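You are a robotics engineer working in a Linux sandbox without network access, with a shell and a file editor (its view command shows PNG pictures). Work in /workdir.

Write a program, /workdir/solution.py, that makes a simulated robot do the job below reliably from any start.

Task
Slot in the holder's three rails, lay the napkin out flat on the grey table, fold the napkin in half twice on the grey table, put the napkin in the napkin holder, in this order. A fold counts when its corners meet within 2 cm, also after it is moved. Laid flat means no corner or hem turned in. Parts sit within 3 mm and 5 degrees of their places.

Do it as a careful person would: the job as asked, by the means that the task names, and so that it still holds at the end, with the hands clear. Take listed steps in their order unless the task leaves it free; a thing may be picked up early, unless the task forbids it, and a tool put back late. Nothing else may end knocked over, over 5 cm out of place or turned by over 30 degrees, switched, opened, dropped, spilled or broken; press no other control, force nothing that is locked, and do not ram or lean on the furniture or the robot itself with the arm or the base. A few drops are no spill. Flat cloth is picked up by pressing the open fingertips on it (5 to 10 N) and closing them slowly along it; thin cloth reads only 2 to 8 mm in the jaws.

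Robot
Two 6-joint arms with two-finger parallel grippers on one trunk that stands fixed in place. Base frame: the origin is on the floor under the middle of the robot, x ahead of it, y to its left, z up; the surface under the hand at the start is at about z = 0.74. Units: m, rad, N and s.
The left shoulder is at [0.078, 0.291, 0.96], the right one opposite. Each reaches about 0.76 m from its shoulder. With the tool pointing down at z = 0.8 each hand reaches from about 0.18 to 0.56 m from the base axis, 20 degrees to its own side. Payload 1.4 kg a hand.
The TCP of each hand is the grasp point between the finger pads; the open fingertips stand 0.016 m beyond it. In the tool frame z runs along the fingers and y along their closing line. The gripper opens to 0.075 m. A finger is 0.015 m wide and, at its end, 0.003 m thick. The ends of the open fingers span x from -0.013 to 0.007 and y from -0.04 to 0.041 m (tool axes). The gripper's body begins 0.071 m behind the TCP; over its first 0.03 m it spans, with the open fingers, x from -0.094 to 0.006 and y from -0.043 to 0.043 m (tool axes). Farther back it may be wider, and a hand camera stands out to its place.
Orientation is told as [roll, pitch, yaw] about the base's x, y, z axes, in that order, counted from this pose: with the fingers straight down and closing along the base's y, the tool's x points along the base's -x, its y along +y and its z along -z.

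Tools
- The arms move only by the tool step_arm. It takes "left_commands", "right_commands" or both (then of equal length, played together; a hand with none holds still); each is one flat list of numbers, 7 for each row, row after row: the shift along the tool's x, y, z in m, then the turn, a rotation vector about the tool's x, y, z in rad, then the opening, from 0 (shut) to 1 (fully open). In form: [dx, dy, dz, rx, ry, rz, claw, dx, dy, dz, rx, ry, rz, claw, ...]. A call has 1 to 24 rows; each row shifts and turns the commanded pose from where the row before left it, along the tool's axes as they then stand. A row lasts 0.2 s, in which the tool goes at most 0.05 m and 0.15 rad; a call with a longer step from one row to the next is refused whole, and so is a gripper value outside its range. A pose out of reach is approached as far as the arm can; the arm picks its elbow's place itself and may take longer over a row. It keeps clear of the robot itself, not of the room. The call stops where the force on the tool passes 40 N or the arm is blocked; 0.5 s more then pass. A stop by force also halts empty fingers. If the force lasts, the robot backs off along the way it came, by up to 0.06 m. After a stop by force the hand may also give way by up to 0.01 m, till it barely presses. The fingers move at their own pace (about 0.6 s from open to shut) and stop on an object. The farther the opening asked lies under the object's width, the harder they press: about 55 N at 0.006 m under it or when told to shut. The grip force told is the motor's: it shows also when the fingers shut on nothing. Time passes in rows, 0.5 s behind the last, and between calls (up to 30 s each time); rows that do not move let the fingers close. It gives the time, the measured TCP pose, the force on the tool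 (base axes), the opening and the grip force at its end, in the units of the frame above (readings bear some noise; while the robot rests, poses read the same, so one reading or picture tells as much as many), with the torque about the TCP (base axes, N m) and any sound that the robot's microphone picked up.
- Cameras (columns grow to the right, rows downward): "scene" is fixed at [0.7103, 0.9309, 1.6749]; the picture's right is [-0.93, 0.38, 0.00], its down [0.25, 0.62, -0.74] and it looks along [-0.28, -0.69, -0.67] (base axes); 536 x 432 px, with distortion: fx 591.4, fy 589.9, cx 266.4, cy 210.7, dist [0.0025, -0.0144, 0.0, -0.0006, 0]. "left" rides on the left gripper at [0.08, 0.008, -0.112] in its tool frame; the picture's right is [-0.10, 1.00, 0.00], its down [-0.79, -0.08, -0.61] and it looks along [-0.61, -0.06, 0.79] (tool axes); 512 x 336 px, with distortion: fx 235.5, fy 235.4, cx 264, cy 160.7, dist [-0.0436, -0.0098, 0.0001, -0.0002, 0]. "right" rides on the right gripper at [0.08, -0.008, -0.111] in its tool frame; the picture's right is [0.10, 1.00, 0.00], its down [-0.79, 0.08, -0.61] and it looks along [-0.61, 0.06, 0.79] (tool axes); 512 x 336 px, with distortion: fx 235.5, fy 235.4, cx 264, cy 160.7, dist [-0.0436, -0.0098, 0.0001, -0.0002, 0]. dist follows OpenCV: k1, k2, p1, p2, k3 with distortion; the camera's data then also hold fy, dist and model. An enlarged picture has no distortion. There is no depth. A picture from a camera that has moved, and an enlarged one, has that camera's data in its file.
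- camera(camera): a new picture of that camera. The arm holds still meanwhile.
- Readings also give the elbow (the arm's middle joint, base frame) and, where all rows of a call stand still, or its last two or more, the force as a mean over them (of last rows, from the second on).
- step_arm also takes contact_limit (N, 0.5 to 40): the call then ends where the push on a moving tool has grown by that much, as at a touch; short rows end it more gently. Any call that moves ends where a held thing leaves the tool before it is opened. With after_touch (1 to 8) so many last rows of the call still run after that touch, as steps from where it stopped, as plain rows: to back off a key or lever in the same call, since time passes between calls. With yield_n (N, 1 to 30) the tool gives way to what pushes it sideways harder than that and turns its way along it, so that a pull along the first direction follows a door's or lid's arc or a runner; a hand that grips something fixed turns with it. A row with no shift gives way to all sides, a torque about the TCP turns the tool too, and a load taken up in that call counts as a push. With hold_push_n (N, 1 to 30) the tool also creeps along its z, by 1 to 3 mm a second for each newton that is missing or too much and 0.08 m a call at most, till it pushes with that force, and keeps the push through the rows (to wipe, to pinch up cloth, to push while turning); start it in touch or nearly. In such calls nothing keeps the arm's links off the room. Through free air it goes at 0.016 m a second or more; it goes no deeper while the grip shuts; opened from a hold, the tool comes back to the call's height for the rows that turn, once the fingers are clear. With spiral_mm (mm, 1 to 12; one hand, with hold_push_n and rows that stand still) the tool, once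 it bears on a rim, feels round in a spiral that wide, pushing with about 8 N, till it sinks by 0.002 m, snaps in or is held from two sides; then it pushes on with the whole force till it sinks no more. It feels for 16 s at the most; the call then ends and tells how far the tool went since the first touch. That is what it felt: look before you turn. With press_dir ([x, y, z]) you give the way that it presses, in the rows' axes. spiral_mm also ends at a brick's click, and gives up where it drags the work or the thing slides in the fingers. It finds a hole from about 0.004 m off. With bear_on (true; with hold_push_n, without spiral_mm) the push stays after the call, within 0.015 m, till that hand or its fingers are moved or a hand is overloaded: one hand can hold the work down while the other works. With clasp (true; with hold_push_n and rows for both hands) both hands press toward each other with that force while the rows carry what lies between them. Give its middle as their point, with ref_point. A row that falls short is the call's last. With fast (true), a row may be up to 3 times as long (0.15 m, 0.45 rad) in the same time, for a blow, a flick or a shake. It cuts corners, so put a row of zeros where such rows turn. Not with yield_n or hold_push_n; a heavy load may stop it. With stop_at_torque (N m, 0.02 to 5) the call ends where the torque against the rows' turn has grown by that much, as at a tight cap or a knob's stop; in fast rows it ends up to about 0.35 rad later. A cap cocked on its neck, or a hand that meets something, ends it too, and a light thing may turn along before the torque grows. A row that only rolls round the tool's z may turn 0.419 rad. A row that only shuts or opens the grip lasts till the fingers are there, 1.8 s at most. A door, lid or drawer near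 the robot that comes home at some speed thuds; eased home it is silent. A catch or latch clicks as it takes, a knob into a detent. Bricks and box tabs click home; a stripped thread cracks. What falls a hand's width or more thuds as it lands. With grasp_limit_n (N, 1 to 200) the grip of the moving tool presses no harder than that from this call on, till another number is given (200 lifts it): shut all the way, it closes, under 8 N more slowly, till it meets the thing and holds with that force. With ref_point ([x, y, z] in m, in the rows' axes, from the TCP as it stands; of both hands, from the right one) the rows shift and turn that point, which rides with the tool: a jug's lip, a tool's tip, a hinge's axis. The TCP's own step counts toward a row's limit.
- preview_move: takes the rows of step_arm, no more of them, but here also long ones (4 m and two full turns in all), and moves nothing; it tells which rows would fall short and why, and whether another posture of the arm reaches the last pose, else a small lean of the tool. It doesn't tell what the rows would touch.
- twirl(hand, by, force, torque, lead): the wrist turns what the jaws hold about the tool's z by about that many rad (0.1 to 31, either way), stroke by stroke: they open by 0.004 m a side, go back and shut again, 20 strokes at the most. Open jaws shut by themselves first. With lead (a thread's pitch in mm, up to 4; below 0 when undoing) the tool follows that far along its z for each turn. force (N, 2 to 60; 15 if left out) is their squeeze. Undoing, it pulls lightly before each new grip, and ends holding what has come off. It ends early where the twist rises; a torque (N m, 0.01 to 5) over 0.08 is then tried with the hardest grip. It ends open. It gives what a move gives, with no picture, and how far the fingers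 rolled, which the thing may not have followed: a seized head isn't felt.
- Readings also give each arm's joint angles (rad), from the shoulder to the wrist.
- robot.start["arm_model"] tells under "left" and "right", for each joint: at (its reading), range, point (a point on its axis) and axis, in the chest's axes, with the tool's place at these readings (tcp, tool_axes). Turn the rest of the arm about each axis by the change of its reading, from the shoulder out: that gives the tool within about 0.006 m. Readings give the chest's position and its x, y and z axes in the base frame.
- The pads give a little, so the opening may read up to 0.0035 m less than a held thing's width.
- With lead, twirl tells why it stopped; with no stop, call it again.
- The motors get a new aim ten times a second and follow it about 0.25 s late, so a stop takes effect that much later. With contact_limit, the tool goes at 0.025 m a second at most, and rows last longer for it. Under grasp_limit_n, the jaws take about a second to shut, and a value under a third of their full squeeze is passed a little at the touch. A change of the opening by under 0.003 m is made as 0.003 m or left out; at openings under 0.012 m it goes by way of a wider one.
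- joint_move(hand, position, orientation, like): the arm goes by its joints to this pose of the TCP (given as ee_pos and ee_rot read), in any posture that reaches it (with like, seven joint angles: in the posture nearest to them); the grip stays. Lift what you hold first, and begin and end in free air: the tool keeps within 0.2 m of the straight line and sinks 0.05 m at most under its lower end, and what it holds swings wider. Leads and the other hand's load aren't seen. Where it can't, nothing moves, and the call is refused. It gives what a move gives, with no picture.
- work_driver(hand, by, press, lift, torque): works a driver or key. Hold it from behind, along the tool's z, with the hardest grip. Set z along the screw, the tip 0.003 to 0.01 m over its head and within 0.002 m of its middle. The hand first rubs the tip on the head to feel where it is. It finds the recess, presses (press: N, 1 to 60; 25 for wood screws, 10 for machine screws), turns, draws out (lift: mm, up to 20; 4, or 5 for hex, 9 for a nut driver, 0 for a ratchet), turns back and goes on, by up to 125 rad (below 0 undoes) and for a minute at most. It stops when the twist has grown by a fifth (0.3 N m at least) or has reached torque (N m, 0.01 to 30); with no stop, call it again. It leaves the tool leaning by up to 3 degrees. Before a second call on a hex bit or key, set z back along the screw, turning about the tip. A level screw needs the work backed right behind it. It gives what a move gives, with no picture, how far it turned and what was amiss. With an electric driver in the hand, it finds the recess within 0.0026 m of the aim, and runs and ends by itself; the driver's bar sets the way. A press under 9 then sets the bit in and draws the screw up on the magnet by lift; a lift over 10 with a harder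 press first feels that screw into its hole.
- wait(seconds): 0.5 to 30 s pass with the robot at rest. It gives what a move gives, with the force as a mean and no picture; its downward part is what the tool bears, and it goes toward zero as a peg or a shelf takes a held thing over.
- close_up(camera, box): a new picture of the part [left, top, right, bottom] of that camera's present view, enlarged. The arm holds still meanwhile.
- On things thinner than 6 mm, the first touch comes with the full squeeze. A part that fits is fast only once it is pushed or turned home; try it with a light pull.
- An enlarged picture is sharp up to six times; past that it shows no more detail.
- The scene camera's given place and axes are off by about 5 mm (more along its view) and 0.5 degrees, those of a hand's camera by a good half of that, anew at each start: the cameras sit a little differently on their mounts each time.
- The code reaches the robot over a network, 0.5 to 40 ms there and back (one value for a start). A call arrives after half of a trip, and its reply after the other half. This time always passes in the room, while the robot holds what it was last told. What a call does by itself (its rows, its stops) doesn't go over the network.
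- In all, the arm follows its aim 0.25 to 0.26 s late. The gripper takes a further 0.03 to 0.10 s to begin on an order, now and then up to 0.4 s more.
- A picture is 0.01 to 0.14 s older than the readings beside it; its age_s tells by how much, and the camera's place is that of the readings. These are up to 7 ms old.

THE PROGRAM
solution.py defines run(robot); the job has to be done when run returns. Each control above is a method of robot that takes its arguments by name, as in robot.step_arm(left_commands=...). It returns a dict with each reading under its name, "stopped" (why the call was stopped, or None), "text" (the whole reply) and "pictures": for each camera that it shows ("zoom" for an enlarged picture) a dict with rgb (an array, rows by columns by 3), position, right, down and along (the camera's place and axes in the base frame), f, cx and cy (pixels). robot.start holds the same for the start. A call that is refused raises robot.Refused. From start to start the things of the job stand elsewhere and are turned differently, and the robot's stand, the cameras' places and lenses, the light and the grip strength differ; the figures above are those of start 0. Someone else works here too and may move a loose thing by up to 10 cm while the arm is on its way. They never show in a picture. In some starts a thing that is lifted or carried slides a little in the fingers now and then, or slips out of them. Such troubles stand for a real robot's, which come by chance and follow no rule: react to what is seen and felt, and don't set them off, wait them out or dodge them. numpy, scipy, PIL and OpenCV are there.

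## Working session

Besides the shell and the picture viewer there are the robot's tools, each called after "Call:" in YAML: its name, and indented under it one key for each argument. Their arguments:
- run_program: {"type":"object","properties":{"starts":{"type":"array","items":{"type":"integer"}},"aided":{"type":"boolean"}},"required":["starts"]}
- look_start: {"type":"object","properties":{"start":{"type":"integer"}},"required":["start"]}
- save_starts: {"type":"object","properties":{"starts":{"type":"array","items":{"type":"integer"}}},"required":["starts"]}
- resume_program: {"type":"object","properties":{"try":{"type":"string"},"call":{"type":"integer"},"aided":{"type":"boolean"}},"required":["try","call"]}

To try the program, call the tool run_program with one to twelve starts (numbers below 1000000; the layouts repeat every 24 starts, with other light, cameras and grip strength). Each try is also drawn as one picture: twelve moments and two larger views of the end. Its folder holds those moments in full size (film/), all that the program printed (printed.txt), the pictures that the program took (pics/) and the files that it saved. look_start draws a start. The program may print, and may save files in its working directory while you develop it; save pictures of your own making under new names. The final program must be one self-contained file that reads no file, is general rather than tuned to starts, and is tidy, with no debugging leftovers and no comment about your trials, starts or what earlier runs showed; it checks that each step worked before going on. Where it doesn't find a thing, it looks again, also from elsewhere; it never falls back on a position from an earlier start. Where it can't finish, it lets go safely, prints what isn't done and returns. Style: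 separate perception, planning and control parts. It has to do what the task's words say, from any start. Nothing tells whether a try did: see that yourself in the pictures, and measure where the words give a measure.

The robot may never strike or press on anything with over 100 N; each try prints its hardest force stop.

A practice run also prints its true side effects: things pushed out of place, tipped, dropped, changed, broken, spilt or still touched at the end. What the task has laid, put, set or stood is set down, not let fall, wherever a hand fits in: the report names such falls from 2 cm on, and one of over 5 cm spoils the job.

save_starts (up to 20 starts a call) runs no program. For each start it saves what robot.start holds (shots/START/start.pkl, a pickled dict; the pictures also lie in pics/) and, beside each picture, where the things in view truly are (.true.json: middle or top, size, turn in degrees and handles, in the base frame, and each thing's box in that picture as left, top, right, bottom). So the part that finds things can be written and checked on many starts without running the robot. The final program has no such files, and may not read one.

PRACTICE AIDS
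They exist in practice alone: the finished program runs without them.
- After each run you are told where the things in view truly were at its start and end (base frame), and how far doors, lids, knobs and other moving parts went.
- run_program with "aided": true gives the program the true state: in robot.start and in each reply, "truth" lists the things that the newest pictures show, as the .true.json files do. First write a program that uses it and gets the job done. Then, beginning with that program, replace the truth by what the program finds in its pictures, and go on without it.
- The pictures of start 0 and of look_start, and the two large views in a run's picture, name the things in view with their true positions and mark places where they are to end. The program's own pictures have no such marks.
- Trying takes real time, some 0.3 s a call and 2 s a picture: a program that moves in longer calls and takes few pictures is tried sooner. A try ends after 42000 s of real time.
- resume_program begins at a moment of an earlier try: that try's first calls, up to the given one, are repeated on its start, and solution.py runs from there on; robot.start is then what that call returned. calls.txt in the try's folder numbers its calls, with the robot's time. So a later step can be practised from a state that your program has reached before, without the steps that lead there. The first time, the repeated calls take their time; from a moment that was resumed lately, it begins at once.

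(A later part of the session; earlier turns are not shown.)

View /workdir/view/a.png

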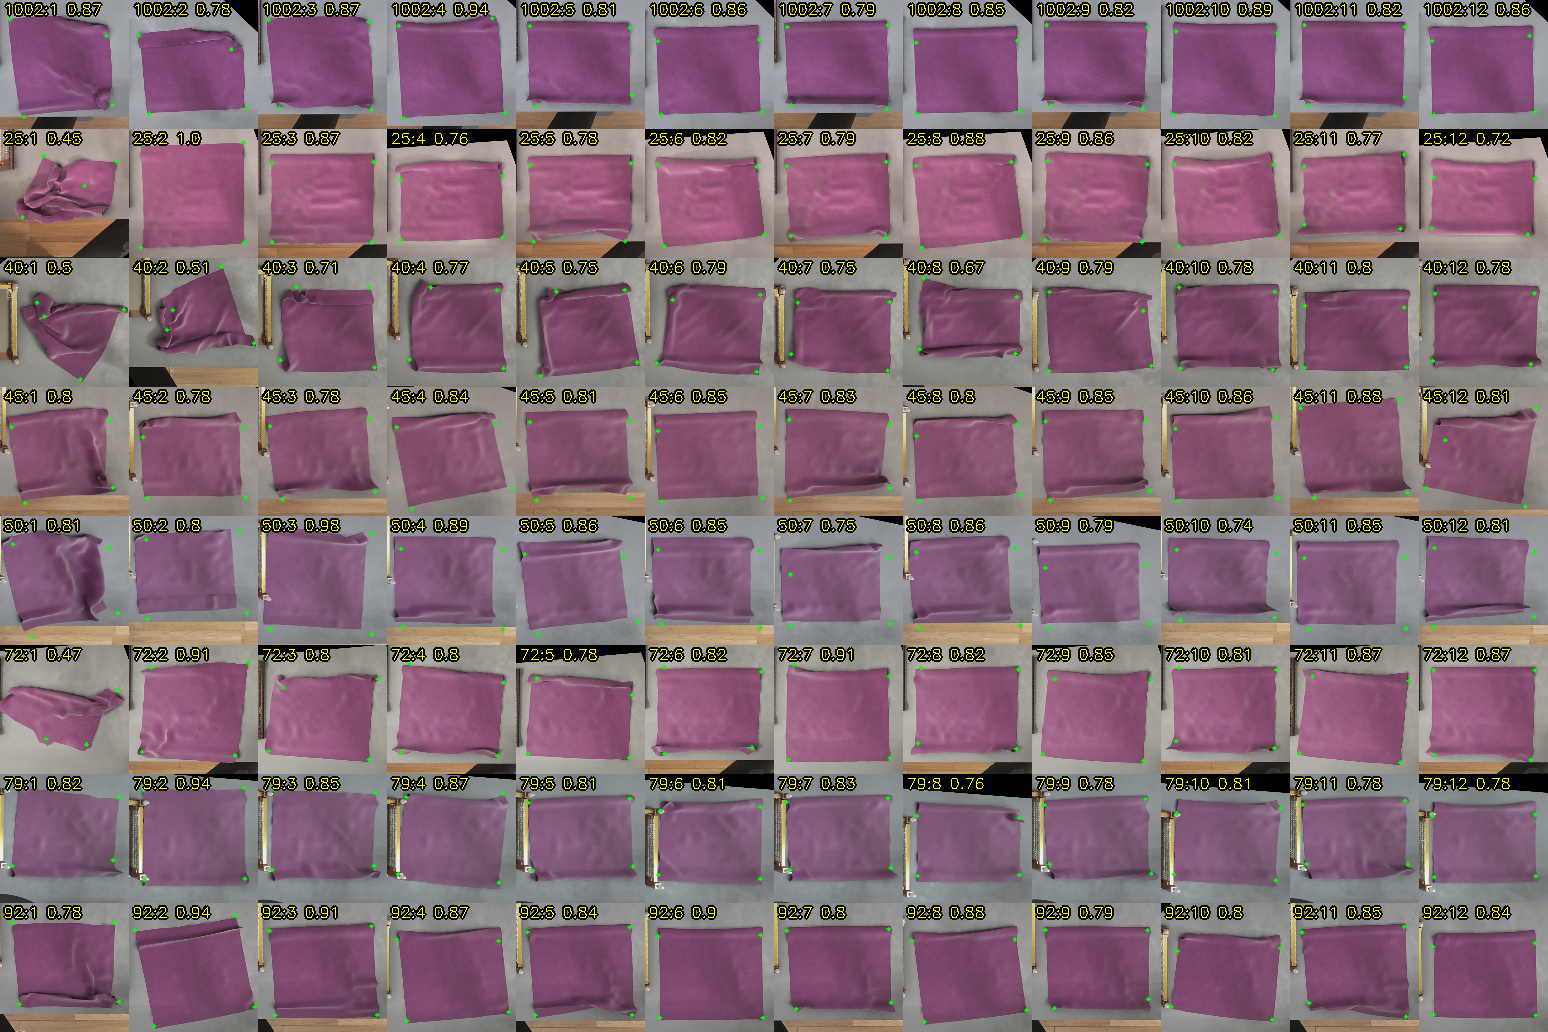

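```bash
cd /workdir; wc parts/*; cat exp.py
```

```text
    18     71    866 parts/base0.py
    93    392   5156 parts/dev.py
    34    170   1176 parts/p00_head.py
    59    623   5458 parts/p05_dev.py
    91    309   2649 parts/p10_geometry.py
   182   1135   9220 parts/p20_view.py
   100    754   5888 parts/p22_holder.py
    93    554   4800 parts/p24_calibration.py
   116    951   7335 parts/p26_rails.py
   112    685   6380 parts/p30_napkin.py
    62    387   3214 parts/p32_sheet.py
   108    690   5590 parts/p40_kin.py
   106    640   4759 parts/p42_poses.py
   138    906   7147 parts/p44_grips.py
    97    616   4897 parts/p46_slots.py
   239   1285  11518 parts/p60_control.py
   134    766   6996 parts/p70_job.py
   119    778   6753 parts/p72_cloth.py
   162   1160   9795 parts/p74_spread.py
   233   1536  13923 parts/p76_rails.py
   134    979   8263 parts/p78_fold.py
    37    148   1408 parts/p90_run.py
  2467  15535 133191 total
def run(robot):
    DEV['limit']=4200; DEV['truth']=robot.start.get('truth'); b=Bench(Counted(robot)); k=start_number(); Spreader.ROUNDS=15
    def judge(b,sheet,layers):
        DEV['peep']=False
        if layers>1:
            DEV['tag']=f'surveyL{layers:.0f}'; b.survey(sheet.frame.p); napkin_truth('surveyed'); return True
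        t=truth('napkin')
        if not t: return False
        c=corners_true(); sides=np.linalg.norm(c-np.roll(c,1,0),axis=1)
        return DEV['round']>=9 and t[0]['lies_open']>=.96 and sides.min()>.317
    DEV['judge']=judge
    try:
        b.find_holder(); checkpoint(b,'cal'); RailFitter(b).fit_all(); checkpoint(b,'rails')
        f=Folder(b); q=f.fold_twice(Spreader(b).lay_flat())
        if q is not None: log('DONE',f.put_in_holder(q))
    except KeyboardInterrupt: log('watchdog')
    except Halt as e: log('HALT',e)
    except Exception:
        import traceback; log('ERROR',traceback.format_exc())
```

```bash
cd /workdir; cat parts/p72* parts/p74*
```

```text
# =============================================================================
# The job: handling cloth
# =============================================================================

def tilted(pose, angle):
    """The pose with one finger lowered and the other raised."""
    return pose.turned(angle * unit(np.cross(pose.R[:, 1], UP)), pose @ FINGERTIP)


class ClothHands:
    """Pinches, lifts and lays the napkin."""

    PRESS = 8.0
    HOLDS = 0.0006

    def __init__(self, bench):
        self.bench, self.rig = bench, bench.rig

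    def holding(self):
        return [arm for arm in self.bench.arms if arm.opening == 0 and arm.width > self.HOLDS]

    def touch_down(self, poses):
        """Lowers the fingertips from just over the table onto it. Gives the poses at the height where they stand."""
        for depth in (0.006, 0.014):
            down = {arm: Way(pose.shifted(-depth * UP)) for arm, pose in poses.items()
                    if depth < 0.01 or arm.miss[2] > -0.003}
            if down and not self.rig.move(down, speed=0.006, free=False):
                break
        for arm in poses:
            arm.stay()
        return {arm: tip_pose(arm.tip, pose.R) for arm, pose in poses.items()}

    def pinch(self, poses, opening, on_table=(), within=np.inf, sweep=(0.0, 0.0, 0.0)):
        """Presses the open fingertips on the cloth, rocks them till both bear, and shuts them while the hands shift by sweep.

        Gives the arms that hold none."""
        rig = self.rig
        if not rig.move({arm: Way(pose.shifted(0.015 * UP), opening) for arm, pose in poses.items()}, speed=0.025, settle=0.002):
            self.withdraw(poses)
            return list(poses)
        standing = self.touch_down(poses)
        slips = {arm: at_height(standing[arm].p - pose.p, 0.0) for arm, pose in poses.items()}
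        log('  slips', {a.name: (s @ poses[a].R[:, 1] * 1000).round(1) for a, s in slips.items()})  #DEV
        if any(abs(slips[arm] @ pose.R[:, 1]) > within for arm, pose in poses.items()):
            rig.move({arm: Way(arm.goal.shifted(0.012 * UP)) for arm in poses}, speed=0.012)
            rig.move({arm: Way(pose.shifted(0.015 * UP - slips[arm])) for arm, pose in poses.items()}, speed=0.025, settle=0.002)
            standing = self.touch_down({arm: pose.shifted(-slips[arm]) for arm, pose in poses.items()})
            log('  slips', {a.name: ((standing[a].p - p.p) @ p.R[:, 1] * 1000).round(1) for a, p in poses.items()})  #DEV
        rig.move(*[{arm: Way(tilted(pose, 0.01 * part), push=-self.PRESS * UP) for arm, pose in standing.items()}
                   for part in (1.0, 1.1, -1.0, -1.1, 0.0, 0.1)], speed=0.05, free=False)
        for arm in poses:
            log('  pressed', arm.name, ((arm.tip - poses[arm] @ FINGERTIP) * 1000).round(1), 'tilt %.1f' % np.degrees(arm.pose.R[2, 1]))  #DEV
            if arm in on_table:
                self.bench.calibration.add_touch(arm, TABLE_Z + 0.001)
            arm.stay()
            arm.lead[:3] = 0.0
        ends = {arm: arm.goal.shifted(sweep) for arm in poses}
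        for press in self.PRESS * np.array([0.9, 0.4, 0.1, -0.1]):
            done = rig.move({arm: Way(end, 0.0, -press * UP) for arm, end in ends.items()},
                            *[{arm: Way(push=-(press - less) * UP) for arm in poses} for less in (0.4, 0.8)],
                            speed=0.009, free=False)
            if done and all(arm.squeeze > 30 or arm.width < self.HOLDS for arm in poses):
                break
        rig.move({arm: Way(arm.goal.shifted(0.012 * UP)) for arm in poses}, speed=0.012)
        peep(rig, 'shut', poses)  #DEV
        log('  widths', {a.name: a.width for a in poses}, opening)  #DEV
        return [arm for arm in poses if arm not in self.holding()]

    def unpinch(self, arms, opening):
        """Undoes a pinch: the fingertips press the cloth flat again as they open."""
        self.rig.move({arm: Way(arm.goal.shifted(-0.012 * UP), push=-4.0 * UP) for arm in arms},
                      {arm: Way(opening=opening, push=-4.2 * UP) for arm in arms}, speed=0.009, free=False)
        self.withdraw(arms)

    def withdraw(self, arms):
        for arm in arms:
            arm.stay()
        self.rig.move({arm: Way(arm.goal.shifted(0.015 * UP)) for arm in arms},
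                      {arm: Way(backed_off(arm.goal.shifted(0.04 * UP), 0.04)) for arm in arms}, speed=0.025)

    def let_go(self, arms, opening=0.022):
        self.rig.move({arm: Way(backed_off(arm.goal, 0.001), opening) for arm in arms},
                      *[{arm: Way(backed_off(arm.goal, back)) for arm in arms} for back in (0.002, 0.004, 0.035)], speed=0.015)
        self.withdraw(arms)

    def draw(self, poses, shifts):
        """Presses the shut fingertips on the cloth at these poses and draws it along the table."""
        self.rig.move({arm: Way(pose.shifted(0.015 * UP), 0.003) for arm, pose in poses.items()}, speed=0.02, settle=0.002)
        standing = self.touch_down(poses)
        self.rig.move({arm: Way(pose, push=-3.0 * UP) for arm, pose in standing.items()}, free=False); peep(self.rig, 'pressed', poses)  #DEV
        log('  slips', {a.name: ((a.tip - p @ FINGERTIP) * 1000).round(1).tolist() for a, p in poses.items()})  #DEV
        self.rig.move(*[{arm: Way(pose.shifted(part * shifts[arm]), push=part * unit(shifts[arm]) - 3.0 * UP) for arm, pose in standing.items()}
                        for part in (0.0, 1.0)], speed=0.012, free=False)
        peep(self.rig, 'drawn', poses)  #DEV
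        self.withdraw(poses)

    @staticmethod
    def abreast(yaws, middle, across, span, tilt=0.0):
        """The leg that holds the hands so far apart about a middle; across points to the left hand.

        tilt leans the fingers away from the robot."""
        lean = np.clip(4 * (0.28 - span), 0.0, 0.6)
        return {arm: Way(tip_pose(middle + arm.side * span / 2 * across, rot(-tilt * across) @ carry_pose(middle, yaw, lean).R))
                for arm, yaw in yaws.items()}

    def stretch(self, yaws, middle, across, span, most):
        """Draws the hands apart till the cloth between them is taut. Gives that span."""
        left, right = self.rig.left, self.rig.right
        reached = (left.tip - right.tip) @ across
        while span < most and len(self.holding()) == 2:
            span, before = min(span + 0.015, most), reached
            self.rig.move(self.abreast(yaws, middle, across, span), speed=0.015, free=False)
            reached = (left.tip - right.tip) @ across
            log(f'  stretch {span:.3f} reached {reached:.3f}', left.width, right.width)  #DEV
            if reached < span - 0.014 or reached < min(span - 0.006, before + 0.008):
                return reached - 0.004
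        return span


class Spreader:
    """Lays the napkin out flat: takes two corners, lets it hang from them and draws it down on the table."""

    HANG, NEAR, TAB = 0.33, 0.27, 0.014
    ACROSS = direction(np.pi / 2)
    ROUNDS = 40

    def __init__(self, bench):
        self.bench, self.rig, self.hands = bench, bench.rig, ClothHands(bench)

    def lay_flat(self):
        """Gives the napkin as a sheet, once it lies flat."""
        bench, middle, shun, stuck = self.bench, self.place(self.NEAR + NAPKIN_SIDE / 2, 0.0), [], 0
        for _ in range(self.ROUNDS):
            DEV['round'] = _  #DEV
            sheet = bench.check_sheet(middle, SPREAD)
            if sheet is not None:
                checkpoint(bench, f'flat_{DEV["calls"]}')  #DEV
                return sheet
            DEV['tag'] = f'survey{_}'  #DEV
            napkin = bench.survey(middle)
            checkpoint(bench, f'round_{DEV["calls"]}')  #DEV
            if napkin is None or not napkin.found:
                raise Halt("the napkin was not found")
            stuck = (stuck + 1) % 5 if napkin.area < 0.7 * NAPKIN_SIDE ** 2 else 1
            log(f'AREA {napkin.area / NAPKIN_SIDE ** 2:.2f}')  #DEV
            shun = self.try_once(napkin, shun, afresh=stuck == 0)
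        raise Halt("the napkin is not laid out flat")

    def place(self, x, height, width=NAPKIN_SIDE):
        """The middle of a hem that lies across the table, beside the holder."""
        return np.array([x, self.bench.holder.p[1] - BASE_HALF - 0.045 - max(width, NAPKIN_SIDE) / 2, TABLE_Z + height])

    def aim(self, grips):
        """Hovers over the grips and finds their tips again from close by. Tells whether the cloth is still there."""
        self.bench.travel({grip.arm: backed_off(grip.pose) for grip in grips}, JAW_TRAVEL)
        DEV['tag'] = 'hover'  #DEV
        for grip in grips:
            sight = Sight(self.rig.look(grip.arm.name))
            region = np.linalg.norm(TABLE_CHART.points(TABLE_Z) - grip.point, axis=-1) < 0.06
            near = [corner for corner in sight.corners(region)
                    if norm(corner.point - grip.corner.point) < 0.04 and corner.inward @ grip.corner.inward > 0.6]
            corner = min(near, key=lambda c: c.flaw + 50 * norm(c.point - grip.corner.point), default=None)
            if corner is not None and corner.flaw < 3.5:
                log('  re-aim', grip.arm.name, ((corner.point - grip.corner.point) * 1000).round(), f'{grip.corner.flaw:.1f} -> {corner.flaw:.1f}')  #DEV
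                corner.flaw = min(corner.flaw, grip.corner.flaw)
                grip.corner = corner
            if not grip.place(sight.cloth | ~sight.known & region, self.bench.holder):
                return False
        return True

    def take(self, grips):
        """Pinches the cloth at the grips. Gives those that hold it."""
        empty = grips
        for tilt in (0.0, 0.02, -0.02):
            if not empty or not self.aim(empty):
                break
            arms = self.hands.pinch({grip.arm: tilted(grip.pose, tilt) for grip in empty}, empty[0].opening,
                                    [grip.arm for grip in empty if grip.corner.flaw < 1.8])
            empty = [grip for grip in empty if grip.arm in arms]
        return [grip for grip in grips if grip not in empty]

    def tow(self, arm):
        """Lets the napkin hang from one hand and lays it down across the table."""
        first, last = self.place(0.42, self.HANG) + 0.1 * self.ACROSS, self.place(0.42, 0.015) - 0.2 * self.ACROSS
        if arm is self.rig.left:
            first[1], last[1] = max(last[1], -0.22), first[1] + 0.03
        yaw = np.clip(tool_yaw(arm.goal), *np.sort([-1.6 * arm.side, 0.6 * arm.side]))
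        self.rig.go(arm, arm.goal.shifted(max(0.0, TABLE_Z + 0.1 - arm.tip[2]) * UP))
        self.bench.rest([self.rig.other(arm)])
        self.bench.travel({arm: carry_pose(first, yaw)})
        self.rig.go(arm, carry_pose(last, yaw), speed=0.03)
        self.hands.let_go([arm], 0.04)

    def hang(self, grips, top):
        """Lifts both grips till the hem hangs across at top, and draws it taut. Gives the hands' yaws and span."""
        rig, hands = self.rig, self.hands
        begin = {grip.arm: tool_yaw(grip.pose) for grip in grips}
        yaws = {grip.arm: begin[grip.arm] + wrap(-grip.arm.side * np.pi / 2 - heading(grip.hem)) for grip in grips}
        line, middle = rig.left.tip - rig.right.tip, at_height((rig.left.tip + rig.right.tip) / 2, TABLE_Z + 0.12)
        span = min(norm(line) - 0.005, 0.33)
        rig.move({arm: Way(arm.goal.shifted(0.08 * UP)) for arm in yaws},
                 *[hands.abreast({arm: begin[arm] + part * (yaws[arm] - begin[arm]) for arm in yaws}, middle + part * (top - middle),
                                 direction(heading(line) + part * wrap(np.pi / 2 - heading(line))), span + part * max(0.0, 0.18 - span))
                   for part in (0.25, 0.5, 0.75, 1.0)], speed=0.03)
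        most = 0.29 if hold_hem(grips) and span > 0.27 else 0.4
        span = hands.stretch(yaws, top, self.ACROSS, max(span, 0.18), most)
        zoom(rig, 'z-hang', top - 0.15 * UP, 0.2); log(f'HANG span {span:.3f} yaws {np.round(list(yaws.values()), 2)}')  #DEV
        return yaws, span

    def draw_down(self, yaws, span, stations):
        """Takes both hands through stations of x, height and tilt. Tells whether they still hold the napkin."""
        if len(self.hands.holding()) == 2:
            self.rig.move(*[self.hands.abreast(yaws, self.place(x, height, span + 0.025), self.ACROSS, span, tilt)
                            for x, height, tilt in stations], speed=0.025, free=False)
        return len(self.hands.holding()) == 2

    def lay(self, grips, away):
        """Draws the hanging napkin down on the table, away from the robot or toward it, so that the tabs land ahead.

        Gives where each hand let go, or None if one lost it."""
        if away:
            end, tilt = np.clip(self.bench.holder.p[0] + 0.02, 0.51, 0.535), 0.9
            tilt = DEV['tilt']  #DEV
            top, stations = 0.27, [(0.21, 0.27, 0.3), (0.3, 0.21, 0.4), (end - 0.035, 0.045, tilt), (end, 0.02, tilt), (end - 0.003, 0.011, tilt)]
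            if DEV['back']: stations.append((end, 0.011, 0.3))  #DEV
        else:
            top, stations = 0.55, [(0.63, 0.27, 0.8), (0.54, 0.21, 0.6), (0.33, 0.05, -0.5), (0.29, 0.028, -0.6), (0.297, 0.011, -0.6)]
        yaws, span = self.hang(grips, self.place(top, self.HANG))
        if not self.draw_down(yaws, span, stations):
            return None
        peep(self.rig, 'landed', yaws)  #DEV
        ends = {arm: at_height(arm.tip, TABLE_Z) for arm in yaws}
        self.hands.let_go(list(yaws))
        return ends

    def draw_out(self, ends, pleat):
        """Presses on both corners of the far hem, beyond the pleat that the pinches left at the ends, and draws that out."""
        ahead, poses, shifts = direction(0.0), {}, {}
        for arm, end in ends.items():
            leaning = [tool_axes(-arm.side * np.pi / 2, tilt * ahead) for tilt in np.arange(0.1, 0.95, 0.1)]
            axes = next((axes for axes in leaning if arm.chain.reaches(tip_pose(end + (pleat + 0.015) * ahead, axes))), leaning[-1])
            poses[arm] = tip_pose(end + 0.02 * ahead, axes)
        self.rig.move({arm: Way(pose.shifted(0.05 * UP), JAW_TRAVEL) for arm, pose in poses.items()}, speed=0.025)
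        zoom(self.rig, 'z-let', self.place(0.44, 0.0), 0.22)  #DEV
        for arm, end in ends.items():
            DEV['tag'] = 'tab'  #DEV
            corner = find_tip(Sight(self.rig.look(arm.name), TABLE_Z + 0.002), end + 0.02 * ahead, unit(ahead + 0.6 * arm.side * self.ACROSS))
            log('  tab', arm.name, corner is not None and ((corner - end) * 1000).round())  #DEV
            if corner is None or corner[0] < end[0]:
                return
            poses[arm] = tip_pose(corner - 0.009 * ahead - 0.016 * arm.side * self.ACROSS, poses[arm].R)
            shifts[arm] = max(end[0] + pleat + 0.012 - corner[0], 0.012) * ahead + 0.005 * arm.side * self.ACROSS
        self.hands.draw(poses, shifts)

    def try_once(self, napkin, shun, afresh):
        """Takes the napkin up and lays it down again; afresh, by one corner alone. Gives the tips to shun next."""
        rig, holder = self.rig, self.bench.holder
        grips = not afresh and choose_grips(napkin, rig.left, rig.right, holder, shun) or choose_tow(napkin, self.bench.arms, holder, shun)
        if not grips:
            raise Halt("the napkin lies out of reach")
        away = len(grips) == 2 and trails_near(grips, napkin)
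        rng = np.random.default_rng(DEV['calls']); self.TAB = rng.choice([0.006, 0.018]); DEV['tilt'], DEV['back'] = [(.9, 0), (.9, 1), (.5, 0)][rng.integers(3)]  #DEV
        DEV['peep'] = away and hold_hem(grips) and 'judge' in DEV  #DEV
        log('GRIPS', [(g.corner.point[:2].round(3).tolist(), round(g.corner.flaw, 1), round(float(g.cost), 2)) for g in grips], f"away{self.TAB * 1000:.0f}:{DEV['tilt']}{'b' * DEV['back']}" if away else f'toward{self.TAB * 1000:.0f}')  #DEV
        for grip in grips:
            grip.tab = self.TAB * grip.at_corner
        self.bench.rest([rig.other(grips[0].arm)] if len(grips) == 1 else [])
        held = self.take(grips)
        ends = self.lay(held, away) if len(held) == 2 else None
        if ends is not None:
            if away and hold_hem(grips):
                self.draw_out(ends, grips[0].opening + self.TAB)
            return [(end + (0.025 if away else -0.015) * direction(0.0), 2.0) for end in ends.values()]
        if self.hands.holding():
            log('TOW')  #DEV
            self.tow(self.hands.holding()[0])
            return []
        log('TAKE failed')  #DEV
        return shun + [(grip.corner.point, 2.0) for grip in grips]
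```

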